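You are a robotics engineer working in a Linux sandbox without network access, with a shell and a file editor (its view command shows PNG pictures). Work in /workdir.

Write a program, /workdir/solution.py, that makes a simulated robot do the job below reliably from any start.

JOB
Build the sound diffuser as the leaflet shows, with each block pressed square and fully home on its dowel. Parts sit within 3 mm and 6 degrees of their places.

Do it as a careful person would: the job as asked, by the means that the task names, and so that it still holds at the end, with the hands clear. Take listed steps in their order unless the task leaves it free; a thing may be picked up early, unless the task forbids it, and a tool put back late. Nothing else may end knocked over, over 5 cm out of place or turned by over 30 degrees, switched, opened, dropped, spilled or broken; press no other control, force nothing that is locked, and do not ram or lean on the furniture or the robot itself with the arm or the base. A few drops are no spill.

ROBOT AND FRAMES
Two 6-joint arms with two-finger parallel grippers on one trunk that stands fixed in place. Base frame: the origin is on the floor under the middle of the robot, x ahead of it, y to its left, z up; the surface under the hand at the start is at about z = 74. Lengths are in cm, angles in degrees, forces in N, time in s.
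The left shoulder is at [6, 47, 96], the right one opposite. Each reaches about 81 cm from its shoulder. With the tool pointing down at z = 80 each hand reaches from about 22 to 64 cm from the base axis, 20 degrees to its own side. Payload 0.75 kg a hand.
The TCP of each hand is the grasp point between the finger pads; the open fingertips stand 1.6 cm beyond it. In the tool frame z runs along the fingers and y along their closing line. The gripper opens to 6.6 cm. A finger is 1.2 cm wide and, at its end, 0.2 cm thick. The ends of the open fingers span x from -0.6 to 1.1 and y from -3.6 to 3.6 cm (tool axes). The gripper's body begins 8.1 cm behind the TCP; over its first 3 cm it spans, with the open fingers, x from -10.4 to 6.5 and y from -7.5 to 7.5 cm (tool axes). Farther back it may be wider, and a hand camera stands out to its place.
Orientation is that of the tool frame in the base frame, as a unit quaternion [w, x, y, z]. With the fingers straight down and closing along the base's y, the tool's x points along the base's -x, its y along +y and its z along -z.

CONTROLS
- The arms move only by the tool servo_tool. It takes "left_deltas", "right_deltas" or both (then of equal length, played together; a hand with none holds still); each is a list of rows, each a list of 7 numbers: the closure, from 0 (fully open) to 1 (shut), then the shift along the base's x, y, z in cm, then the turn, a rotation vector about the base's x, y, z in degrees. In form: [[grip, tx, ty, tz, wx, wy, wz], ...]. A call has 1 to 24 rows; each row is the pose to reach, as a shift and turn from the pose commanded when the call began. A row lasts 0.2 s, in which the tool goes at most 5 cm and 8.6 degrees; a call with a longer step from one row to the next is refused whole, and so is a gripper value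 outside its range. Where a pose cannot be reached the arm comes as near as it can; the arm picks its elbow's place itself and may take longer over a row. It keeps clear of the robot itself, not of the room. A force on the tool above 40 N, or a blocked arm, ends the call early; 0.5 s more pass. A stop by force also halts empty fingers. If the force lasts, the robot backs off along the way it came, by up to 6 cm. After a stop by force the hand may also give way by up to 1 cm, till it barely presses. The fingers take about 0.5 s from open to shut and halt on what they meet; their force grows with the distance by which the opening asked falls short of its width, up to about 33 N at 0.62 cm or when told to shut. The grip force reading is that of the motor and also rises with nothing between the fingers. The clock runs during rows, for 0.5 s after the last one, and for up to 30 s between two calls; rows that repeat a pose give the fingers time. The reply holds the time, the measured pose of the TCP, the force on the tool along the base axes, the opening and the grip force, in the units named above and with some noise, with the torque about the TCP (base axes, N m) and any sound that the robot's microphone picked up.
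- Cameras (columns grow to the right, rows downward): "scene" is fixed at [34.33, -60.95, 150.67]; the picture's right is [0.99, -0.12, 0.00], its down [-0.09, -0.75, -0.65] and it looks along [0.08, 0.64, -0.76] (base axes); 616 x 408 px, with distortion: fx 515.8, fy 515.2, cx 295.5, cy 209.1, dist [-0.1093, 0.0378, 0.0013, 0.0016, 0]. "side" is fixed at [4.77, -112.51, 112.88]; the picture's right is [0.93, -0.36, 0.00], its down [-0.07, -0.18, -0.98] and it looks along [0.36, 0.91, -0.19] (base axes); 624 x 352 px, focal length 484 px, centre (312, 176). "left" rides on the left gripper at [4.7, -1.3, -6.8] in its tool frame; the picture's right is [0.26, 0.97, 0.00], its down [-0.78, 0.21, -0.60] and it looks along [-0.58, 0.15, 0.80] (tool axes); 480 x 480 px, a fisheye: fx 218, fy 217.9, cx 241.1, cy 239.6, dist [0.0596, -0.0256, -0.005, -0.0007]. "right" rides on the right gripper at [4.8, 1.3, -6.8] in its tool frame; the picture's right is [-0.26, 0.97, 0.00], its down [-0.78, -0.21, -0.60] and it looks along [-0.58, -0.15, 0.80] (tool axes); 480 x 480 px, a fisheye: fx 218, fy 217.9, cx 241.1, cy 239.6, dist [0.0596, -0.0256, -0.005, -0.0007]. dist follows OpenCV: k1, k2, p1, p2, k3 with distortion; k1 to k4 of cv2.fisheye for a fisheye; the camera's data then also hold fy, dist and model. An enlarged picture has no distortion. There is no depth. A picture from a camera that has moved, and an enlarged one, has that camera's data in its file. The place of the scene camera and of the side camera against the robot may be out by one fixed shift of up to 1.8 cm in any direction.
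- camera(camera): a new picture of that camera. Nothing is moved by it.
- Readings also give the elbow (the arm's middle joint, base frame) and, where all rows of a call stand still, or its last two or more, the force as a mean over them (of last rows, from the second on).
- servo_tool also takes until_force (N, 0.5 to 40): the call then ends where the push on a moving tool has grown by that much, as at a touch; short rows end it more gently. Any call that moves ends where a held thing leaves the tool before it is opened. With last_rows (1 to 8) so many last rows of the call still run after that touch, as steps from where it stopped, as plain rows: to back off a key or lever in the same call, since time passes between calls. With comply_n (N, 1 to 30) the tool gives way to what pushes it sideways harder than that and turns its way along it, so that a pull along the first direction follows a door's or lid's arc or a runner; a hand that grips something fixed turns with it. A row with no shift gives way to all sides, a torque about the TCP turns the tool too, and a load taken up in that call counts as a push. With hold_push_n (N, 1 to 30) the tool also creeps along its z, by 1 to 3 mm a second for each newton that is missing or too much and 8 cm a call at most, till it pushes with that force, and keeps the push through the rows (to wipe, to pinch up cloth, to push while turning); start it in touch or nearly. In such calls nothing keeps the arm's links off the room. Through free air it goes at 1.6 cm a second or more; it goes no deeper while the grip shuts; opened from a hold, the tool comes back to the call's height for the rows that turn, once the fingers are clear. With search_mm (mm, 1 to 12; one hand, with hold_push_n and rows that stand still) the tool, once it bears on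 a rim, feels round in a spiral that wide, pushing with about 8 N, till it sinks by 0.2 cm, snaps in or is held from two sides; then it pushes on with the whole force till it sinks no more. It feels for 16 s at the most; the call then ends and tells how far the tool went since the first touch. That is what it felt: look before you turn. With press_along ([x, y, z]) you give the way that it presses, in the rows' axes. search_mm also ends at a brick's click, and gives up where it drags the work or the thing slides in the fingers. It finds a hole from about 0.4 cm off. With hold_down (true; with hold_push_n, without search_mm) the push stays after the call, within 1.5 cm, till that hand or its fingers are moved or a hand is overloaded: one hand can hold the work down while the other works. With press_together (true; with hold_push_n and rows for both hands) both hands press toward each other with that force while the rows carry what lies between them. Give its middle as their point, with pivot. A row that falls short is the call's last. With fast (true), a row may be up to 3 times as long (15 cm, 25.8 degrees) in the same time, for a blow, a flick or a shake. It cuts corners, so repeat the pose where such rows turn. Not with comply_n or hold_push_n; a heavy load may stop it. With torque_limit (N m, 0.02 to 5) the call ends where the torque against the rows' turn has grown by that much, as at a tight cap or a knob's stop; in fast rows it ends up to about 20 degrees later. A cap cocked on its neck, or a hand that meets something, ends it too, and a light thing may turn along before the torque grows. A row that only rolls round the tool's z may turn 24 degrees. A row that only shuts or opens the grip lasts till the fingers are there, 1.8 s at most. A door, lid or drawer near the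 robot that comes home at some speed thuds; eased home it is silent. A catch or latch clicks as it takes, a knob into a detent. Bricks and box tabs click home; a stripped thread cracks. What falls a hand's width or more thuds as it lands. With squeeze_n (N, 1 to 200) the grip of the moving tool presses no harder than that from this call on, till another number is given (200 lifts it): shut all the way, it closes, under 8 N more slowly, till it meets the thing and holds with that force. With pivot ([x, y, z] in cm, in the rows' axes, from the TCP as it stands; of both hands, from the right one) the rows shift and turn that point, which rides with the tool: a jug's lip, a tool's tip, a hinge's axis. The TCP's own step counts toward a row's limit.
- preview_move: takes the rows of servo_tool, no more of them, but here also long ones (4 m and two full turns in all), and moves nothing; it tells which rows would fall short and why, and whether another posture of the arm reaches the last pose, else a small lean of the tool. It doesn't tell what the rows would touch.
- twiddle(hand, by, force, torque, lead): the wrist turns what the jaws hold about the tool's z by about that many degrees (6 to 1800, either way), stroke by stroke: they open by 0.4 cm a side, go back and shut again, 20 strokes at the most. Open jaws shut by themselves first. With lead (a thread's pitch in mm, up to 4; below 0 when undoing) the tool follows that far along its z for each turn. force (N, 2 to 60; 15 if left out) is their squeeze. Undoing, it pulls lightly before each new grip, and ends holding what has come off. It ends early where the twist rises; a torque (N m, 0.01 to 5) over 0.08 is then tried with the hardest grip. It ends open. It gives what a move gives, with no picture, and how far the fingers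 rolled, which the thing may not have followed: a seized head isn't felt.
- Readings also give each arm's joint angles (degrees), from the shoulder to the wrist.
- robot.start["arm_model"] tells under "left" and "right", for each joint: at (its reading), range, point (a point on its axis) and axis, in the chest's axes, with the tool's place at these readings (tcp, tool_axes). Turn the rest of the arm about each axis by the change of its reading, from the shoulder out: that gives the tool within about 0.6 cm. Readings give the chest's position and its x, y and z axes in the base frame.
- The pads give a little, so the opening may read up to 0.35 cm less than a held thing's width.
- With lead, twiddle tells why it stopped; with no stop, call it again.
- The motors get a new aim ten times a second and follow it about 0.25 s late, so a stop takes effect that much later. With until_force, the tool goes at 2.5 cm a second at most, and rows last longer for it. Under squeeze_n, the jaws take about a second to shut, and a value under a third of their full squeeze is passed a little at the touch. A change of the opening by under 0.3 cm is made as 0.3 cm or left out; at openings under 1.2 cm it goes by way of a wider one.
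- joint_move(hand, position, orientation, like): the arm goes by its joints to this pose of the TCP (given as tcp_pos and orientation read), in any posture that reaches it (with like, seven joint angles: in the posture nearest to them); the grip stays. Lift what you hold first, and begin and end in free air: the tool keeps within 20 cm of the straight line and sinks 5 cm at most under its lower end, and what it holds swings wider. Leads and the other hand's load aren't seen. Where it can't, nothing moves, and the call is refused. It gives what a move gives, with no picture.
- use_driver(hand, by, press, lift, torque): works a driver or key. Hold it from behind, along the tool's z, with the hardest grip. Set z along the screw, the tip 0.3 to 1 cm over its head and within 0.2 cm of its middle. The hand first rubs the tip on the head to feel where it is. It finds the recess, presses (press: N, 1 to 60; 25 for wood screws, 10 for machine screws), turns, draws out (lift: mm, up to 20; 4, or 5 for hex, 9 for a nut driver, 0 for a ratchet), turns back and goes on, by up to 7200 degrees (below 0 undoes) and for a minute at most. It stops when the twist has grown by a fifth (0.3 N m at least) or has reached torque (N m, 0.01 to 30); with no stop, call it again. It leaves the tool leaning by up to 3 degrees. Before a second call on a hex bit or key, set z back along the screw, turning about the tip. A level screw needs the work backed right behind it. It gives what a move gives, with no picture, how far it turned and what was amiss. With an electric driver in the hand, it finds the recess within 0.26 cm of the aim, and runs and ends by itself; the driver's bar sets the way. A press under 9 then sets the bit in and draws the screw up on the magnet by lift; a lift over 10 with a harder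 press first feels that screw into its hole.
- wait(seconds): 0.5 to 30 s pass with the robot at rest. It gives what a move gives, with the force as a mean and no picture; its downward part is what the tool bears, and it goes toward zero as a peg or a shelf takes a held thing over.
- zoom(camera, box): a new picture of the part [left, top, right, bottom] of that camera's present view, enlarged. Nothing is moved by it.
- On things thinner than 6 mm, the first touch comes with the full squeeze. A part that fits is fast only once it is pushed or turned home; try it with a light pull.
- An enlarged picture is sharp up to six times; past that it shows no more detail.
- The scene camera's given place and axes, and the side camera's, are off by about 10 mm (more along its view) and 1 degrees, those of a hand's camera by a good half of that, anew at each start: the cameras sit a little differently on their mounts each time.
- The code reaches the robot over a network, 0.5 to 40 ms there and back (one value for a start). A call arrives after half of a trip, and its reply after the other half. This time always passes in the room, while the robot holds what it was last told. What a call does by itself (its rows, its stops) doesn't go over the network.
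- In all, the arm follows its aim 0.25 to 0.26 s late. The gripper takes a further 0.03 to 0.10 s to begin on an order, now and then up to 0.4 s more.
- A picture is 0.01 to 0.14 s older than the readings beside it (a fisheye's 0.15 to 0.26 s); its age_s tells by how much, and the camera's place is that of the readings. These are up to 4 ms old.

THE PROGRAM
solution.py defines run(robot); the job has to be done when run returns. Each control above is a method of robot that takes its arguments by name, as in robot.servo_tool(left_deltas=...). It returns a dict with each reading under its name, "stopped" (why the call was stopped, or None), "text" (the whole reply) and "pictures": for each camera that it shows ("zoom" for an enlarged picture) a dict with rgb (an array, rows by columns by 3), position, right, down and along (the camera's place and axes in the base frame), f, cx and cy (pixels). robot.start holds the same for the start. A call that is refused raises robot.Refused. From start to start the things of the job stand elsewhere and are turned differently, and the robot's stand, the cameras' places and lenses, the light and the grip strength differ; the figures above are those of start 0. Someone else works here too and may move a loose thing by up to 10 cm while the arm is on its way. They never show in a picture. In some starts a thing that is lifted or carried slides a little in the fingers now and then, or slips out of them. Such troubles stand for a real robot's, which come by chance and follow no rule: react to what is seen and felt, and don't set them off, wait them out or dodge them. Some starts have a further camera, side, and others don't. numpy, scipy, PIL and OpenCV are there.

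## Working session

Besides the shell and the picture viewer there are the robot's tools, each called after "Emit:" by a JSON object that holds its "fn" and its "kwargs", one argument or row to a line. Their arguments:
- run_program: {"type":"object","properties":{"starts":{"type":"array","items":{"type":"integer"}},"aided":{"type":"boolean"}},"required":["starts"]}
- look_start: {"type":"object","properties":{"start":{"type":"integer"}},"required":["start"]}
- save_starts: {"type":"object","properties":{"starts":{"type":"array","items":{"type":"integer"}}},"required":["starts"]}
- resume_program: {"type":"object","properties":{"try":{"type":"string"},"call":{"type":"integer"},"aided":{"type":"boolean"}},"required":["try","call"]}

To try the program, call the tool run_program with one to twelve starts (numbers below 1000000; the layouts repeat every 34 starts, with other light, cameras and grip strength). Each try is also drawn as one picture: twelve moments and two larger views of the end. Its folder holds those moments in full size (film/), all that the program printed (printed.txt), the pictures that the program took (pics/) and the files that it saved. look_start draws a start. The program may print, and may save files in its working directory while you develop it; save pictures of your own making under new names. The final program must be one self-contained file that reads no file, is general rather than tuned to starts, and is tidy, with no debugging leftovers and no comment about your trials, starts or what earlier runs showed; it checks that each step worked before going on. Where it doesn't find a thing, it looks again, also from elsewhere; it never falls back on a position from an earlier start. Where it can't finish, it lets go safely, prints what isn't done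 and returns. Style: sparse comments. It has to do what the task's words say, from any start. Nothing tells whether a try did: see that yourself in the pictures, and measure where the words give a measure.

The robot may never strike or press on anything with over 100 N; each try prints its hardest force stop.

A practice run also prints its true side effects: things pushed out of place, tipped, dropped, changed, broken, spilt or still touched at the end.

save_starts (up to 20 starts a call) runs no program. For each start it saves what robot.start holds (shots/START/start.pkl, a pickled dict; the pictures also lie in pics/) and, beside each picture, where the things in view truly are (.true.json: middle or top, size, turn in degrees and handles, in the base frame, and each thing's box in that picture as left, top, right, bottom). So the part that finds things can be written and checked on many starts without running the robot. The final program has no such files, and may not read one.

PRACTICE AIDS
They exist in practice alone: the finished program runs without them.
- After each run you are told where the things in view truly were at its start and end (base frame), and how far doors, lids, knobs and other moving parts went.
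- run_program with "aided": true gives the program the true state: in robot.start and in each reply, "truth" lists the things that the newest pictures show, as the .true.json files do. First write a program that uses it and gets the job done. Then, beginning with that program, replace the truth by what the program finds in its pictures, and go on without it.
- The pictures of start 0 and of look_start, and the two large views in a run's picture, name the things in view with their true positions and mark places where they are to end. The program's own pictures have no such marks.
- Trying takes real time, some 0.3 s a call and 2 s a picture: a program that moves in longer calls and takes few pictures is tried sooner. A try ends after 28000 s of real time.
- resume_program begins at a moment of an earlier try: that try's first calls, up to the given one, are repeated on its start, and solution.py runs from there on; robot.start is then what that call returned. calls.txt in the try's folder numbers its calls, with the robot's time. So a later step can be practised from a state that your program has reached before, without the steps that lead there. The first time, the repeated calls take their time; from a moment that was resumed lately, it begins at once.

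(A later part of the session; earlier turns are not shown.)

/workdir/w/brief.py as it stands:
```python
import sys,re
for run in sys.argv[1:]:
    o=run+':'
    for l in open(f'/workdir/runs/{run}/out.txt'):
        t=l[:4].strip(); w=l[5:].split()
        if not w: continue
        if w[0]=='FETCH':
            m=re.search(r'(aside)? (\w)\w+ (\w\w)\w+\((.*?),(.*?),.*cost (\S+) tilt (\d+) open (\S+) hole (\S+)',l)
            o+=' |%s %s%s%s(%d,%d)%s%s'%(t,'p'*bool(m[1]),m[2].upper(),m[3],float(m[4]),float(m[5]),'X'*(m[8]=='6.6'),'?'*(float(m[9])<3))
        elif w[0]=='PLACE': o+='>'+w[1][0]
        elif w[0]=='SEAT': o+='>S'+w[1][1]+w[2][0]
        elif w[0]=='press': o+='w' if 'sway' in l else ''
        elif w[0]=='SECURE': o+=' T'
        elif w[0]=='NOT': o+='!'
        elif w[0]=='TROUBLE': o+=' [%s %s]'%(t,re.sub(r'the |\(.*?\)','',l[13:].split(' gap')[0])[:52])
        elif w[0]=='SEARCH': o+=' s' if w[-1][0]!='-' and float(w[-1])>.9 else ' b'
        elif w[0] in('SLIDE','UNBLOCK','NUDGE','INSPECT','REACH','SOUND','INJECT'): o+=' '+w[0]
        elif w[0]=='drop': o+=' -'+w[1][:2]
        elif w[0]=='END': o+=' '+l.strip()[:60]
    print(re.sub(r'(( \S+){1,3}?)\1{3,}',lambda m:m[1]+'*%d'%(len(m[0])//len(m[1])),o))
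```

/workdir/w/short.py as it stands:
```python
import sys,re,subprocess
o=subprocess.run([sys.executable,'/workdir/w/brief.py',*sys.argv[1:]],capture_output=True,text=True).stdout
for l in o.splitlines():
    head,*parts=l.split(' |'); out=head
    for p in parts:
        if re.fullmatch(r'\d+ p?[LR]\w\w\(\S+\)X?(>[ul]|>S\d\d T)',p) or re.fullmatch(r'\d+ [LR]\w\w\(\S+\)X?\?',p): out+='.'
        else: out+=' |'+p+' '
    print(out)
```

Emit:
{"fn": "run_program", "kwargs": {
  "starts": [1000,52345,999998,1037,1043,1041],
  "aided": true
}}

```text
start 1000: the program ran to its end; ended at 1383 s after 913 calls; force stops 0; side effects: none; picture: runs/027_start1000/film.png
truly, at the start (base frame, cm): diffuser board middle [56.5, -5.1, 75.7], turned 89.0 degrees; cream block middle [46.3, -21.1, 75.5], turned -5.0 degrees; cream block middle [55.9, -27.8, 75.5], turned -24.0 degrees; cream block middle [58.7, 20.8, 75.5], turned -45.0 degrees; cream block middle [34.6, -7.4, 75.5], turned -23.0 degrees; teal block middle [53.5, -20.4, 76.0], turned -161.0 degrees; teal block middle [37.0, 13.8, 76.0], turned -157.0 degrees; teal block middle [59.3, 9.2, 76.0], turned 138.0 degrees; orange block middle [68.8, 13.9, 76.0], turned 81.0 degrees; orange block middle [37.3, -30.4, 76.0], turned 170.0 degrees; orange block middle [51.6, 11.1, 76.0], turned 21.0 degrees; orange block middle [42.6, -6.6, 76.0], turned 60.0 degrees; brown block middle [36.6, -17.9, 76.0], turned -22.0 degrees; brown block middle [65.3, -20.7, 76.0], turned -4.0 degrees; brown block middle [40.8, -0.1, 76.0], turned -154.0 degrees; green plug middle [43.1, 25.5, 74.6], turned -90.0 degrees
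truly, at the end (base frame, cm): diffuser board middle [42.1, -4.0, 75.7], turned 85.0 degrees; cream block middle [39.8, -5.9, 77.5], turned 85.0 degrees; cream block middle [36.4, 2.7, 77.5], turned -92.0 degrees; cream block middle [44.3, -2.1, 77.5], turned -95.0 degrees; cream block middle [47.8, -10.7, 77.5], turned -5.0 degrees; teal block middle [40.2, -1.8, 79.0], turned 174.0 degrees; teal block middle [43.6, -10.4, 79.0], turned 85.0 degrees; teal block middle [48.8, 1.7, 79.0], turned 86.0 degrees; orange block middle [48.1, -6.6, 80.5], turned 85.0 degrees; orange block middle [36.1, -1.4, 80.5], turned -95.0 degrees; orange block middle [44.7, 2.0, 80.5], turned 176.0 degrees; orange block middle [39.5, -10.0, 80.5], turned 85.0 degrees; brown block middle [44.0, -6.2, 82.0], turned -95.0 degrees; brown block middle [40.5, 2.4, 82.0], turned -94.0 degrees; brown block middle [35.7, -5.6, 82.0], turned -5.0 degrees; blue plug middle [43.1, 38.0, 74.6], turned -90.0 degrees

start 52345: the program ran to its end; ended at 1341 s after 885 calls; force stops 1, the hardest at 50 N; side effects: none; picture: runs/027_start52345/film.png
truly, at the start (base frame, cm): diffuser board middle [48.7, 2.8, 75.7], turned -92.0 degrees; cream block middle [38.4, -24.0, 75.5], turned 86.0 degrees; cream block middle [33.6, -16.1, 75.5], turned -3.0 degrees; cream block middle [57.5, 18.7, 75.5], turned -29.0 degrees; cream block middle [31.6, 36.2, 75.5], turned -82.0 degrees; teal block middle [63.5, -7.9, 76.0], turned -19.0 degrees; teal block middle [60.7, 27.2, 76.0], turned -169.0 degrees; teal block middle [33.4, 10.4, 76.0], turned 19.0 degrees; orange block middle [48.3, 17.7, 76.0], turned 161.0 degrees; orange block middle [55.5, -24.8, 76.0],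 turned 1.0 degrees; orange block middle [35.4, 20.2, 76.0], turned -175.0 degrees; orange block middle [32.2, -4.0, 76.0], turned -83.0 degrees; brown block middle [57.6, -16.3, 76.0], turned -15.0 degrees; brown block middle [31.0, -28.7, 76.0], turned -88.0 degrees; brown block middle [46.0, -19.9, 76.0], turned -103.0 degrees; green plug middle [38.1, 30.5, 74.6], turned -90.0 degrees
truly, at the end (base frame, cm): diffuser board middle [36.1, 4.5, 75.7], turned -91.0 degrees; cream block middle [34.1, 2.5, 77.5], turned 89.0 degrees; cream block middle [42.3, -1.8, 77.5], turned 0.0 degrees; cream block middle [30.1, 10.9, 77.5], turned -91.0 degrees; cream block middle [38.3, 6.6, 77.5], turned 89.0 degrees; teal block middle [38.2, 2.4, 79.0], turned 179.0 degrees; teal block middle [34.2, 10.8, 79.0], turned 89.0 degrees; teal block middle [29.8, -1.6, 79.0], turned 90.0 degrees; orange block middle [30.0, 6.7, 80.5], turned 89.0 degrees; orange block middle [38.4, 10.7, 80.5], turned -1.0 degrees; orange block middle [42.4, 2.3, 80.5], turned 89.0 degrees; orange block middle [34.0, -1.7, 80.5], turned -1.0 degrees; brown block middle [42.5, 6.5, 82.0], turned -2.0 degrees; brown block middle [34.2, 6.6, 82.0], turned -91.0 degrees; brown block middle [38.1, -1.7, 82.0], turned 179.0 degrees; blue plug middle [38.1, 43.0, 74.6], turned -90.0 degrees

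start 999998: the program ran to its end; ended at 1416 s after 892 calls; force stops 1, the hardest at 41 N; side effects: none; picture: runs/027_start999998/film.png
truly, at the start (base frame, cm): diffuser board middle [57.1, 5.7, 75.7], turned 122.0 degrees; cream block middle [45.5, -12.6, 75.5], turned 63.0 degrees; cream block middle [56.6, -12.0, 75.5], turned -82.0 degrees; cream block middle [38.5, 7.9, 75.5], turned 13.0 degrees; cream block middle [37.1, 18.8, 75.5], turned -119.0 degrees; teal block middle [34.8, -27.1, 76.0], turned 79.0 degrees; teal block middle [35.4, 28.4, 77.0], turned -85.0 degrees; teal block middle [69.0, 24.0, 76.0], turned 80.0 degrees; orange block middle [48.0, 24.0, 76.0], turned -171.0 degrees; orange block middle [38.8, -20.2, 76.0], turned -62.0 degrees; orange block middle [37.9, 0.3, 76.0], turned -171.0 degrees; orange block middle [63.4, 31.9, 76.0], turned -4.0 degrees; brown block middle [67.2, -17.2, 76.0], turned 17.0 degrees; brown block middle [47.0, -20.9, 76.0], turned 126.0 degrees; brown block middle [35.8, -9.4, 76.0], turned -42.0 degrees; green plug middle [43.1, 35.5, 74.6], turned -90.0 degrees
truly, at the end (base frame, cm): diffuser board middle [48.8, 21.3, 75.7], turned 115.0 degrees; cream block middle [57.0, 18.2, 77.5], turned -155.0 degrees; cream block middle [40.5, 24.3, 77.5], turned -155.0 degrees; cream block middle [47.7, 18.5, 77.5], turned 116.0 degrees; cream block middle [49.8, 24.0, 77.5], turned -155.0 degrees; teal block middle [53.2, 16.5, 79.0], turned -65.0 degrees; teal block middle [46.0, 22.3, 79.0], turned 24.0 degrees; teal block middle [51.8, 29.5, 79.0], turned 111.0 degrees; orange block middle [42.2, 20.6, 80.5], turned 26.0 degrees; orange block middle [49.4, 14.7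, 80.5], turned 114.0 degrees; orange block middle [48.0, 27.8, 80.5], turned 115.0 degrees; orange block middle [55.3, 22.0, 80.5], turned -65.0 degrees; brown block middle [51.5, 20.2, 82.0], turned -66.0 degrees; brown block middle [43.9, 16.8, 82.0], turned -155.0 degrees; brown block middle [44.3, 26.1, 82.0], turned 115.0 degrees; green plug middle [43.1, 39.5, 74.6], turned -90.0 degrees

start 1037: the program ran to its end; ended at 1327 s after 875 calls; force stops 0; side effects: none; picture: runs/027_start1037/film.png
truly, at the start (base frame, cm): diffuser board middle [48.9, -11.5, 75.7], turned -90.0 degrees; cream block middle [31.1, -7.8, 75.5], turned -12.0 degrees; cream block middle [67.1, -34.0, 75.5], turned 33.0 degrees; cream block middle [31.5, 1.0, 75.5], turned -23.0 degrees; cream block middle [61.0, 16.9, 75.5], turned 67.0 degrees; teal block middle [44.9, -42.1, 76.0], turned 79.0 degrees; teal block middle [32.4, 11.1, 76.0], turned -83.0 degrees; teal block middle [63.5, -3.6, 76.0], turned 92.0 degrees; orange block middle [40.5, 14.6, 76.0], turned 144.0 degrees; orange block middle [45.7, -31.6, 76.0], turned 112.0 degrees; orange block middle [43.0, 5.1, 76.0], turned -162.0 degrees; orange block middle [53.9, 8.1, 76.0], turned -112.0 degrees; brown block middle [32.0, -33.0, 76.0], turned 122.0 degrees; brown block middle [30.3, -18.4, 76.0], turned -117.0 degrees; brown block middle [58.6, -27.5, 76.0], turned 63.0 degrees; green plug middle [38.1, 20.5, 74.6], turned -90.0 degrees
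truly, at the end (base frame, cm): diffuser board middle [48.9, -27.1, 75.7], turned -70.0 degrees; cream block middle [47.7, -29.7, 77.5], turned -70.0 degrees; cream block middle [41.0, -23.3, 77.5], turned 110.0 degrees; cream block middle [50.2, -24.4, 77.5], turned 110.0 degrees; cream block middle [56.9, -30.9, 77.5], turned -70.0 degrees; teal block middle [44.9, -21.9, 79.0], turned -160.0 degrees; teal block middle [45.2, -35.0, 79.0], turned -70.0 degrees; teal block middle [51.6, -28.3, 79.0], turned -160.0 degrees; orange block middle [49.1, -33.6, 80.5], turned 110.0 degrees; orange block middle [42.4, -27.2, 80.5], turned 110.0 degrees; orange block middle [55.5, -26.9, 80.5], turned -70.0 degrees; orange block middle [48.9, -20.5, 80.5], turned 19.0 degrees; brown block middle [53.0, -32.2, 82.0], turned -160.0 degrees; brown block middle [46.3, -25.8, 82.0], turned -160.0 degrees; brown block middle [54.2, -23.0, 82.0], turned 20.0 degrees; blue plug middle [38.1, 33.0, 74.6], turned -90.0 degrees

start 1043: the program ran to its end; ended at 1258 s after 859 calls; force stops 0; side effects: none; picture: runs/027_start1043/film.png
truly, at the start (base frame, cm): diffuser board middle [48.9, -1.5, 75.7], turned -90.0 degrees; cream block middle [49.0, -16.9, 75.5], turned 40.0 degrees; cream block middle [34.9, -15.1, 75.5], turned 28.0 degrees; cream block middle [56.6, 25.5, 75.5], turned -163.0 degrees; cream block middle [30.4, 24.6, 75.5], turned 23.0 degrees; teal block middle [64.5, -8.0, 76.0], turned 98.0 degrees; teal block middle [30.5, 36.0, 76.0], turned -124.0 degrees; teal block middle [48.6, 14.2, 76.0], turned 47.0 degrees; orange block middle [62.7, 12.9, 76.0], turned 46.0 degrees; orange block middle [31.9, -5.4, 76.0],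 turned 45.0 degrees; orange block middle [40.8, 20.1, 76.0], turned 82.0 degrees; orange block middle [32.9, 6.1, 76.0], turned 51.0 degrees; brown block middle [41.0, -27.6, 76.0], turned -57.0 degrees; brown block middle [48.8, -27.9, 76.0], turned -50.0 degrees; brown block middle [59.8, -27.0, 76.0], turned -11.0 degrees; green plug middle [38.1, 30.5, 74.6], turned -90.0 degrees
truly, at the end (base frame, cm): diffuser board middle [36.2, 2.9, 75.7], turned -100.0 degrees; cream block middle [33.8, 1.2, 77.5], turned -10.0 degrees; cream block middle [41.3, -4.3, 77.5], turned 82.0 degrees; cream block middle [38.6, 4.6, 77.5], turned -99.0 degrees; cream block middle [31.2, 10.1, 77.5], turned 170.0 degrees; teal block middle [29.1, -2.2, 79.0], turned -9.0 degrees; teal block middle [35.2, 9.4, 79.0], turned 171.0 degrees; teal block middle [37.9, 0.5, 79.0], turned 170.0 degrees; orange block middle [30.5, 6.0, 80.5], turned 171.0 degrees; orange block middle [42.0, -0.2, 80.5], turned 80.0 degrees; orange block middle [39.3, 8.7, 80.5], turned 170.0 degrees; orange block middle [33.1, -2.9, 80.5], turned 170.0 degrees; brown block middle [34.5, 5.3, 82.0], turned -100.0 degrees; brown block middle [37.2, -3.6, 82.0], turned 170.0 degrees; brown block middle [42.7, 3.9, 82.0], turned -100.0 degrees; blue plug middle [38.1, 43.0, 74.6], turned -90.0 degrees

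start 1041: the program ran to its end; ended at 1992 s after 1241 calls; force stops 1, the hardest at 40 N; side effects: none; picture: runs/027_start1041/film.png
truly, at the start (base frame, cm): diffuser board middle [58.2, 4.1, 75.7], turned -81.0 degrees; cream block middle [42.9, -26.9, 75.5], turned -17.0 degrees; cream block middle [35.3, -7.3, 75.5], turned -148.0 degrees; cream block middle [35.9, 3.0, 75.5], turned 59.0 degrees; cream block middle [65.3, 30.1, 75.5], turned 39.0 degrees; teal block middle [40.6, 11.0, 76.0], turned -177.0 degrees; teal block middle [34.9, 33.5, 76.0], turned 168.0 degrees; teal block middle [35.9, 21.0, 76.0], turned -111.0 degrees; orange block middle [53.6, 27.2, 76.0], turned 72.0 degrees; orange block middle [51.3, -26.6, 76.0], turned -96.0 degrees; orange block middle [44.1, 23.8, 76.0], turned 47.0 degrees; orange block middle [62.8, 20.5, 78.5], turned -69.0 degrees; brown block middle [46.8, -12.5, 76.0], turned -159.0 degrees; brown block middle [40.1, -20.5, 76.0], turned 157.0 degrees; brown block middle [61.3, -18.0, 76.0], turned 118.0 degrees; green plug middle [43.1, 35.5, 74.6], turned -90.0 degrees
truly, at the end (base frame, cm): diffuser board middle [49.8, 19.5, 75.7], turned -93.0 degrees; cream block middle [55.7, 12.9, 77.5], turned -93.0 degrees; cream block middle [44.0, 26.0, 77.5], turned -93.0 degrees; cream block middle [52.0, 21.4, 77.5], turned -93.0 degrees; cream block middle [47.7, 17.5, 77.5], turned 177.0 degrees; teal block middle [48.1, 25.8, 79.0], turned -92.0 degrees; teal block middle [43.3, 13.6, 79.0], turned 177.0 degrees; teal block middle [51.8, 17.3, 79.0], turned 177.0 degrees; orange block middle [52.2, 25.6, 80.5], turned -3.0 degrees; orange block middle [47.5, 13.4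, 80.5], turned -92.0 degrees; orange block middle [56.0, 17.1, 80.5], turned 178.0 degrees; orange block middle [43.7, 21.9, 80.5], turned 87.0 degrees; brown block middle [51.6, 13.1, 82.0], turned -93.0 degrees; brown block middle [47.9, 21.7, 82.0], turned -93.0 degrees; brown block middle [56.2, 21.2, 82.0], turned -92.0 degrees; blue plug middle [43.1, 44.0, 74.6], turned -90.0 degrees
```

```bash
cd /workdir/w; python short.py $(cd ../runs; ls -d 027_*)
```

```text
027_start1000:.... |178 pRbr(40,0)?>l SLIDE [225 stopped in row 11 : held thing left tool; commanded ] b SLIDE b b ....... |575 Rte(46,-20)>S12w T ................. |1310 Rbr(46,-21)>S13 T INSPECT 1383 END cpu 85 steps 96 pending [] 
027_start1037: s |84 pRor(45,-32)  |90 pRor(37,-26)? -or>l  |108 pRbr(58,-27)>l SLIDE [163 stopped in row 21 : held thing left tool; commanded ] b . |216 Rcr(31,-8)>S22w T . |311 Lcr(61,17) -or>u s s  |350 Rcr(35,-6)>S03w T  |401 Rte(32,11)>S33w T .... |593 Rte(43,-10)>S12ww -br T -br ............... |1260 Rbr(49,-9)>S21 T INSPECT 1327 END cpu 71 steps 93 pending [] 
027_start1041: |72 pRbr(40,-20)?>l [97 stopped in row 5 : held thing left tool; commanded p] -br -cr s  |105 pRbr(47,-12)>l>l  |128 pRbr(41,-21)?>l .. |201 pRbr(61,-18)X  |212 pRbr(61,-18)X -br  |221 pRcr(43,-28)>u -cr ... |335 pRte(40,11)X? . |370 pLor(44,23)>u>u .. |458 pLor(53,27)>l SLIDE [511 stopped in row 9 : held thing left tool; commanded p] b SLIDE [531 stopped in row 18 : held thing left tool; commanded ] b  |537 Lcr(36,2) [547 stopped in row 5 : held thing left tool; commanded p] -cr s  |553 Lcr(36,3)>S11w T .. |687 Lcr(38,3)>S30w T  |738 Rcr(43,-9) [755 stopped in row 7 : held thing left tool; commanded p] -cr -or s*4 . |779 Rcr(39,-12)X [790 block is not between fingers] -or . |827 Rcr(37,1)X>l -or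 s s ...... |1130 Lte(40,3)>S33w T ......... |1598 Rbr(41,-39)>u>u .. |1741 Lbr(48,3)>S21 T UNBLOCK NUDGE -br UNBLOCK  |1837 Rbr(67,-8)X? UNBLOCK  |1844 Rbr(67,-8)X? UNBLOCK  |1850 Rbr(67,-8)X>l>l . |1912 Lbr(46,3)>S01 T INSPECT 1992 END cpu 131 steps 140 pending [] 
027_start1043: -or.. |122 pRor(32,5)?>l SLIDE b b . |218 Rcr(48,-17)>S22w T  |272 Rcr(34,-15)>S03w T ...................... |1182 Rbr(51,-6)>S01 T INSPECT 1258 END cpu 79 steps 90 pending [] 
027_start52345: |73 pLte(33,10)?>l  |94 pRor(32,-3)>l SLIDE b b SLIDE b b  |165 Lcr(31,36)>S11 T s*4 ..... |469 Lte(59,20)>S20w -or T .............. |1076 Rbr(31,-28) [1086 stopped in row 5 : force on tool passed its limit at] .... |1249 Rbr(41,-11)>S01 T INSPECT 1340 END cpu 84 steps 96 pending [] 
027_start999998:. |111 pLor(47,24)>u SLIDE b b .. |247 Lcr(37,10)>S22w T . |330 Lcr(36,9)>S03 -tew T . |412 Lcr(34,10)>S30w T  |468 Lte(35,28)>S12w T .. |624 Lte(69,24)X>S33w T  |691 Lor(45,-6)>S02w -or -br T  |756 Ror(38,-20)? -br  |774 Ror(38,-20) -br>u -or ............ |1333 Lbr(48,4)>S21 T INSPECT 1416 END cpu 82 steps 89 pending [] 
```

```bash
cd /workdir/src; wc -l *.py; cat build.sh; cat f_job.py
```

```text
   154 a_head.py
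   583 b_vision.py
   219 c_arm.py
   267 d_map.py
   388 e_plan.py
   473 f_job.py
    19 x1.py
    26 x2.py
    36 x3.py
    21 x4.py
    67 x5.py
    32 x6.py
    17 x7.py
    27 x8.py
    88 x_base.py
    19 x_dev.py
    12 x_fault.py
    99 x_log.py
  2547 total
#!/bin/sh
cd /workdir/src; cat [a-w]_*.py "$@" > ../solution.py; python -m py_compile ../solution.py


# ---------------------------------------------------------------- the job

# Places to look from: x, y toward the arm's side, z, outward tilt and roll.
VANTAGE = ((46, 10, 100, 15, 140), (57, 22, 98, 35, 150), (45, 32, 98, 10, 80), (40, 16, 102, 0, 40),
           (36, 28, 96, -15, -10), (52, 20, 95, 38, -80), (44, 4, 96, 22, -145))


class Job:
    """Each step is chosen from the map as it stands, so one that fails is made good by the next."""

    def __init__(self, robot):
        self.troubles = (Halted, robot.Refused, ValueError)
        self.arms = [Arm(robot, "right"), Arm(robot, "left")]
        self.world = Map(self.arms)
        self.active, self.errand, self.searches, self.stalls = self.arms[1], (), 0, 0
        self.tour, self.views, self.unsure = [], [], []

    def build(self):
        for _ in range(300):
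            try:
                if not self.advance():
                    break
            except self.troubles:
                self.recover()

    def advance(self):
        """Takes the next step; False if there is none to take."""
        world, pending = self.world, self.world.pending()
        if world.usable is None:
            return self.survey()
        if world.board.trust < 0.9:
            if self.searches < 3 or not self.active.load:
                return self.search()
            self.errand = ((), swept(world.board, 0, 8.0))
        if self.active.load:
            return self.deliver(self.active)
        for block in world.loose():
            if world.cell_under(block):
                return self.secure(block)
        if not pending:
            return not self.inspect()
        kind = min((PLAN[r][c] for r, c in pending), key=STEPS.index)
        blocks = [b for b in world.known(kind) if not b.cell]
        if world.complete():
            self.searches, world.lost = 0, []
        elif self.searches < 16 or not blocks:
            return self.search()
        cells = world.pending(kind)
        if self.put_aside(world.strays(), swept(world.board, 0, 3.0)) or self.make_room(4.0):
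            return True
        if len(cells) == COUNT[kind] and self.bring_in(kind):
            return True
        plan = Plan(world, kind, cells)
        cost, block = plan.easiest(blocks)
        if cost > 9 and (self.unblock(kind, cells, blocks, cost) or self.make_room(0.5)):
            return True
        if cost < np.inf:
            return self.fetch(plan, block)
        self.stalls += 1
        return self.stalls < 16 and (any(self.nudge(b, cells) for b in blocks) or self.search(blocks))

    # Moving about

    def use(self, arm):
        if self.active is not arm:
            self.park(self.active)
            arm.adrift = True  # a stop resets the commanded pose of the idle hand too
        self.active = arm

    def ready(self, arm, opening):
        self.use(arm)
        self.rise(arm)
        arm.grip(opening)

    def park(self, arm):
        self.travel(arm, frame(pointing(10 * arm.sign, 0), [27, -42 * arm.sign, 104]))

    def headroom(self, arm, pose, least):
        """The pose raised till the hand and its load are clear of all round them, as far as the arm goes."""
        need = max(least, 1.5 - self.world.terrain().clearance(pose[None], hand_points(arm), 1.75)[0, 0])
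        options = shifted(pose, np.linspace(need, 0, 12)[:, None] * EZ)
        return options[np.argmax(arm.reaches(options))]

    def rise(self, arm, least=0.0):
        pose = self.headroom(arm, arm.pose, least)
        if pose[2, 3] > arm.pose[2, 3] + 0.3:
            arm.line(pose, 0.5)

    def travel(self, arm, pose):
        self.rise(arm)
        arm.anchor()
        arm.follow(route(arm, np.clip(arm.solve(pose), LOW, HIGH), self.world.terrain()), 0.8 if arm.load else 1.0)

    def hover(self, arm, pose, least):
        self.travel(arm, self.headroom(arm, pose, least))
        return self.world.look(arm)

    def descend(self, arm, pose):
        arm.line(pose, 0.3)
        if arm.pose[2, 3] > pose[2, 3] + 0.45:
            raise Halted("the hand met something on its way down")

    # Looking

    def survey(self):
        """One more picture of the tour that calibrates both arms and maps the table."""
        if not self.tour:
            if self.searches == 4:
                return False
            jitter = self.world.dice.uniform(-1, 1, 5) * [4, 6, 2, 5, 12] * (self.searches > 0)
            self.tour, self.searches = [(a, v + jitter) for a in self.arms for v in VANTAGE], self.searches + 1
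        arm, (x, y, z, tilt, roll) = self.tour.pop(0)
        point = np.array([x, -y * arm.sign, z])
        self.use(arm)
        view = self.hover(arm, frame(pointing(heading(point - arm.base), tilt, roll * arm.sign), point), 0)
        self.views += [view] * arm.oriented
        if not self.tour and all(self.world.calibrated(a) for a in self.arms):
            self.world.stake_out(self.views)
            self.views, self.searches = [], 0
        return True

    def observe(self, point, axis=None):
        choice = viewpoint(self.world, [self.active] if self.active.load else self.arms, point, axis)
        if not choice:
            return None
        arm, pose = choice
        self.ready(arm, 0 if arm.load else max(arm.opening, PINCH))
        return self.hover(arm, pose, 0)

    def search(self, blocks=()):
        """Takes one more look for what is amiss, by turns near its last place and anywhere; False after too many."""
        world, turn = self.world, self.searches % 16
        places = [world.board.pose[:3, 3]] if world.board.trust < 0.9 else [b.pose[:3, 3] for b in blocks] or world.lost
        if places and turn < 8:
            point = places[-1 - turn // 2 % len(places)] + world.dice.normal(0, 1.5 * turn, 3)
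        else:
            point = world.dice.choice(GRID[world.area > 0])
        self.searches += 1
        if self.searches == 12:
            world.area = grown(world.usable, 12.0)
        self.observe(np.r_[point[:2], TABLE + 2])
        return self.searches < 64

    def inspect(self):
        """Checks the finished diffuser from several sides and takes from the map what is not there."""
        world, shares = self.world, {}
        for _ in range(3):
            view = self.observe(world.board.pose[:3, 3] + 8 * EZ)
            for block in world.seated() if view and view.support[world.board][1] > 0.6 else []:
                count, seen = view.support[block]
                shares.setdefault(block, []).extend([seen] * int(count > 15))
        for block in [b for b, seen in shares.items() if len(seen) > 1 and max(seen) < 0.25]:
            world.drop(block)
        return not world.pending()

    # Making room

    def shared_area(self):
        """The part of the table that both arms reach, where they hand blocks over."""
        return np.uint8(distances(self.arms, GRID).max(0) < 64)

    def make_room(self, gain):
        """If the board had better be nearer to an arm: clears its way or, with the way clear, slides it."""
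        world = self.world
        for _ in range(4):
            shift = board_slide(world, gain)
            if shift is None:
                return False
            blocks, goal = in_the_way(world, shift), Board(shifted(world.board.pose, shift))
            if not blocks:
                handles = [(board_handle(world, part), part) for part in (shift, shift / 2)]
                return any(handle and self.slide(*handle, part) for handle, part in handles)
            if self.put_aside(blocks, swept(world.board, shift, 1.5) | swept(goal, 0, 3.0), goal.pose[:3, 3]):
                return True
            for block in blocks:
                block.stuck += 1
        return False

    def put_aside(self, blocks, reserved, goal=None):
        for area in (reserved | self.shared_area(), reserved):
            plans = [Plan(self.world, kind, (), area, goal) for kind in STEPS if any(b.kind == kind for b in blocks)]
            options = [(*plan.easiest([b for b in blocks if b.kind == plan.kind]), plan) for plan in plans]
            cost, block, plan = min(options + [(np.inf, None, None)], key=lambda o: o[0])
            if cost < np.inf:
                return self.fetch(plan, block)
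        return False

    def bring_in(self, kind):
        """Fetches a far block of a later step if the blocks of the steps before would bar the way to it."""
        world = self.world
        for block in world.loose():
            if block.kind != kind and distances(self.arms, block.pose[:3, 3]).min() > 63:
                plan = Plan(world, block.kind, (), swept(world.board, 0, 3.0))
                built = [Block(k, world.board.pose @ seat_pose(k, cell)) for k in STEPS for cell in world.pending(k)]
                later = plan.pickup(block, [b for b in built if b.length <= block.length])[0]
                if later > plan.pickup(block)[0] + 3 and self.put_aside([block], swept(world.board, 0, 3.0)):
                    return True
        return False

    def unblock(self, kind, cells, blocks, present):
        """Puts aside a block that keeps the wanted ones from being taken or handed over."""
        world, shared = self.world, self.shared_area()
        others = [b for b in world.loose() if b not in blocks]
        crowding = [b for b in others if min(norm(b.pose[:3, 3] - t.pose[:3, 3]) for t in blocks) < 15]
        central = [b for b in others if shared[on_grid(b.corners())].any()]
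        for group in [[b] for b in crowding] + [central, crowding, others]:
            cost, block = Plan(world, kind, cells, without=group).easiest(blocks)
            if cost < present - 2:
                reserved = shared | swept(world.board, 0, 3.0) | footprint(block.corners(), 8.0)
                if self.put_aside([b for b in group if reserved[on_grid(b.corners())].any()], reserved):
                    return True
        return False

    def nudge(self, block, cells):
        """Pushes a block that no hand can take as it lies."""
        world, before = self.world, block.pose
        choice = nudging(Plan(world, block.kind, cells, without=[block]), block)
        if not choice:
            return False
        arm, start, stroke, outcome = choice
        self.ready(arm, NARROW)
        self.hover(arm, start, 6.0)
        if block in world.blocks and norm(between(before, block.pose)[:3]) < 0.7:
            self.descend(arm, start)
            arm.line(shifted(start, stroke), 0.25, False)
            block.pose, block.trust = outcome, 0.5
            world.loosen(block, resting(1.5, 15))
            arm.line(shifted(start, 0.4 * stroke), 0.4)
            self.rise(arm, 6.0)
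            self.observe(outcome[:3, 3])
        return True

    def slide(self, arm, tool, width, shift):
        world, board = self.world, self.world.board
        grasp, before = inverse(board.pose) @ tool, board.pose

        def changed():
            return board.trust < 0.9 or norm(between(before, board.pose)[:3]) > 1.5 or in_the_way(world, shift, 0.0)

        self.ready(arm, width + 1.6)
        self.hover(arm, tool, 6.0)
        if changed():
            return True
        arm.line(shifted(board.pose @ grasp, 2.0 * EZ), 0.4)
        world.look(arm)
        if changed():
            return True
        self.descend(arm, board.pose @ grasp)
        arm.grip(0)
        if abs(arm.gap - width) > 0.3:
            raise Halted("the board is not between the fingers")
        start, before = arm.pose, board.pose
        try:
            arm.line(shifted(start, shift), 0.3, False)
        finally:
            board.pose, board.trust = shifted(before, (arm.pose - start)[:3, 3] * [1, 1, 0]), -0.5
            world.loosen(board, resting(1, 4))
        arm.grip(width + 1.6)
        self.rise(arm, 5.0)
        return True

    # Handling blocks

    def fetch(self, plan, block):
        world = self.world
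        if plan.cells and block.hole_odds < SURE:
            block.peeks += 1
            self.observe(block.pose[:3, 3], block.pose[:3, 2])
            block.weigh_hole(SURE * (block.peeks > 3))
            return True
        _, arm, grasp, opening = plan.pickup(block)
        before = block.pose

        def unmoved(view, share):
            change, (count, seen) = between(before, block.pose), view.support.get(block, (0, 0))
            if block in world.blocks and count > 15 and seen < share:
                block.failures.append(before @ grasp)
                return False
            return block in world.blocks and norm(change[:3]) < 0.7 and norm(change[3:]) < 7

        self.ready(arm, opening)
        if not unmoved(self.hover(arm, before @ grasp, 5.5), 0.55):
            return True
        arm.line(shifted(block.pose @ grasp, 2.5 * EZ), 0.4)
        if not unmoved(world.look(arm), 0.45):
            return True
        block.failures.append(before @ grasp)
        self.descend(arm, block.pose @ grasp)
        arm.grip(0)
        if not arm.holds():
            world.loosen(block, resting(1, 10))
            raise Halted("the block is not between the fingers")
        world.forget(block)
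        block.ride(arm)
        block.local, block.failures, block.stuck, block.presses = squared(block.local), [], 0, 0
        arm.load, self.errand, self.stalls = block, plan.errand, 0
        self.rise(arm, 3.0)
        world.look(arm)
        return True

    def deliver(self, arm):
        for errand, gap in ((self.errand, 0), ((), 0), ((), 0.4), ((), 0.8), ((), 1.5)):
            cost, pose, cell = Plan(self.world, arm.load.kind, *errand).destination(arm, gap)
            if cell and cost < np.inf:
                return self.seat(arm, inverse(self.world.board.pose) @ pose, cell)
            if cost < np.inf:
                return self.place(arm, pose, gap)
        return False

    def still_held(self, arm, grasp):
        change = between(grasp, arm.load.local)
        return norm(change[:3]) < 0.4 and norm(change[3:]) < 4

    def place(self, arm, pose, gap):
        block, grasp = arm.load, arm.load.local
        self.hover(arm, pose @ inverse(grasp), 2.5 + gap)
        taken = self.world.terrain().room_below(Block(block.kind, pose), 0.5) < -0.5
        if taken or not self.still_held(arm, grasp):
            return True
        block.failures.append(pose)
        arm.line(shifted(pose, (gap - 0.1) * EZ) @ inverse(block.local), 0.3)
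        if block.pose[2, 3] > pose[2, 3] + gap + 0.45 and len(block.failures) < 3:
            raise Halted("the block met something on its way down")
        block.pose = frame(pose[:3, :3], [*block.pose[:2, 3], pose[2, 3]])
        return self.release(arm, resting(0.25, 2))

    def release(self, arm, errors):
        block, arm.load = arm.load, None
        block.ride(None)
        block.trust, block.failures = 1.5, []
        self.world.loosen(block, errors)
        arm.grip(PINCH)
        self.rise(arm, 4.5)
        self.world.look(arm)
        return True

    def seat(self, arm, home, cell):
        """Lowers the block past its neighbours onto its dowel; home is in the board's frame."""
        world, block, board = self.world, arm.load, self.world.board
        grasp, before = block.local, board.pose
        foot = apply(grasp, -block.half * EZ)

        def goal(height, offset=(0, 0)):
            return board.pose @ shifted(home, [*offset, height]) @ inverse(block.local)

        def above():
            return (inverse(board.pose) @ block.pose)[2, 3] - home[2, 3]

        def confirm():
            world.look(arm)
            if not self.still_held(arm, grasp) or board.trust < 0.9 or norm(between(before, board.pose)[:3]) > 1:
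                raise Halted("the block or the board has shifted")

        self.travel(arm, self.headroom(arm, goal(0), skyline(world, cell) + 2.0))
        confirm()
        for level, offset in levels(world, cell):
            for attempt in range(5):
                arm.line(goal(level + 0.6, offset), 0.3)
                if attempt or level == skyline(world, cell) or not offset.any():
                    confirm()
                aim = offset + (attempt > 1) * 0.15 * rz(120.0 * attempt)[:2, 0]
                arm.settle(goal(level + 0.3, aim), foot, 0.08)
                arm.line(goal(level - 0.85, aim), 0.2, False)
                for force in (6, 11):
                    if above() > level - 0.5:
                        arm.press(goal(above(), aim), foot, force, 4)
                if above() <= level - 0.5:
                    break
                block.failures += [board.pose @ home] * (attempt % 2)
                block.weigh_hole(-min(1.0, block.hole_odds) * (not offset.any()))
            else:
                raise Halted("the block does not go down")
        arm.line(goal(0.1), 0.2, False)
        world.look(arm)
        if above() > 0.9:
            raise Halted("the block is not on its dowel")
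        arm.press(goal(above()), foot, 14)
        arm.press(arm.pose, foot, 2)
        return self.release(arm, spread(0.1, 0.1, 0.2, 1, 1, 1.5))

    def secure(self, block):
        """Presses a block that is on its dowel fully home with the fingertips, and checks how it sits."""
        world, cell = self.world, self.world.cell_under(block)
        block.presses += 1
        choice = block.presses < 5 and tamping(world, block)
        if choice:
            arm, touch = choice
            self.ready(arm, NARROW)
            self.hover(arm, block.pose @ touch, 2.5)
            if block not in world.blocks or not world.cell_under(block):
                return True
            arm.line(block.pose @ touch, 0.3, False)
            firm = arm.bear_down(block.pose @ touch)
            self.rise(arm, 4.5)
            arm.grip(PINCH)
            view = world.look(arm)
            if block not in world.blocks or not firm or view.support[block][1] < 0.5:
                return True
        error = between(seat_pose(block.kind, cell), squared_up(inverse(world.board.pose) @ block.pose))
        home = norm(error[:3]) < 0.25 and norm(error[3:]) < 5
        if home or not choice:
            world.forget(block)
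            block.carrier, block.cell, block.trust = world.board, cell, 2.5
            block.local = nudged(seat_pose(block.kind, cell), error * [0, 0, 0, 0, 0, 1])
            self.unsure += [cell] * (not home)
        return True

    def recover(self):
        arm = self.active
        try:
            if arm.load and not arm.holds():
                block, arm.load = arm.load, None
                self.world.drop(block)
            if not arm.load and arm.opening == 0:
                arm.grip(min(OPEN, max(arm.gap + 1.2, 2.6)))
            self.rise(arm, 3.0)
            self.world.look(arm)
        except self.troubles:
            pass

    def finish(self):
        """Puts down what is still held and takes the hand out of the way."""
        arm, self.errand = self.active, ()
        for _ in range(6):
            try:
                if not arm.load:
                    return self.park(arm)
                if not self.deliver(arm):
                    room = self.world.terrain().clearance(arm.pose[None], hand_points(arm), 0)[0, 0]
                    arm.line(shifted(arm.pose, -room * EZ))
                    self.release(arm, resting(1, 10))
            except self.troubles:
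                self.recover()


def levels(world, cell):
    """The heights at which a block passes its neighbours' tops and the dowel's, each with a shift away from them."""
    away = {}
    for other in world.seated():
        step = (cell_centre(cell) - cell_centre(other.cell))[:2] / PITCH
        if norm(step) < 1.5:
            away[other.length] = away.get(other.length, 0) + step / norm(step) ** 4
    tops = [(height, 0.16 * np.clip(2 * away[height], -1, 1)) for height in sorted(away, reverse=True)]
    return tops + [(DOWEL_TOP - FLOOR, np.zeros(2))]


def squared(local):
    """The pose in the tool frame that a block takes once the pads lie flat on two of its sides."""
    sides = np.vstack([local[:3, :2].T, -local[:3, :2].T])
    side = sides[sides[:, 1].argmax()]
    turn = rot(unit(np.cross(side, EY)) * np.degrees(np.arccos(min(side[1], 1))))
    middle = turn @ (local[:3, 3] - PAD * EZ) + PAD * EZ
    return frame(turn @ local[:3, :3], middle * [1, 0, 1])


def squared_up(pose):
    """The same upright block, described by the frame that is turned least."""
    options = np.concatenate([pose @ SPINS, pose @ frame(rx(180)) @ SPINS])
    return options[np.trace(options, axis1=1, axis2=2).argmax()]


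def run(robot):
    job = Job(robot)
    try:
        job.build()
    finally:
        job.finish()
    faults = {"no block is seated in": job.world.pending(), "the block may not be fully home in": job.unsure}
    for label, cells in faults.items():
        if cells:
            print("Not done:", label, ", ".join(f"row {r + 1} column {c + 1}" for r, c in cells))
```

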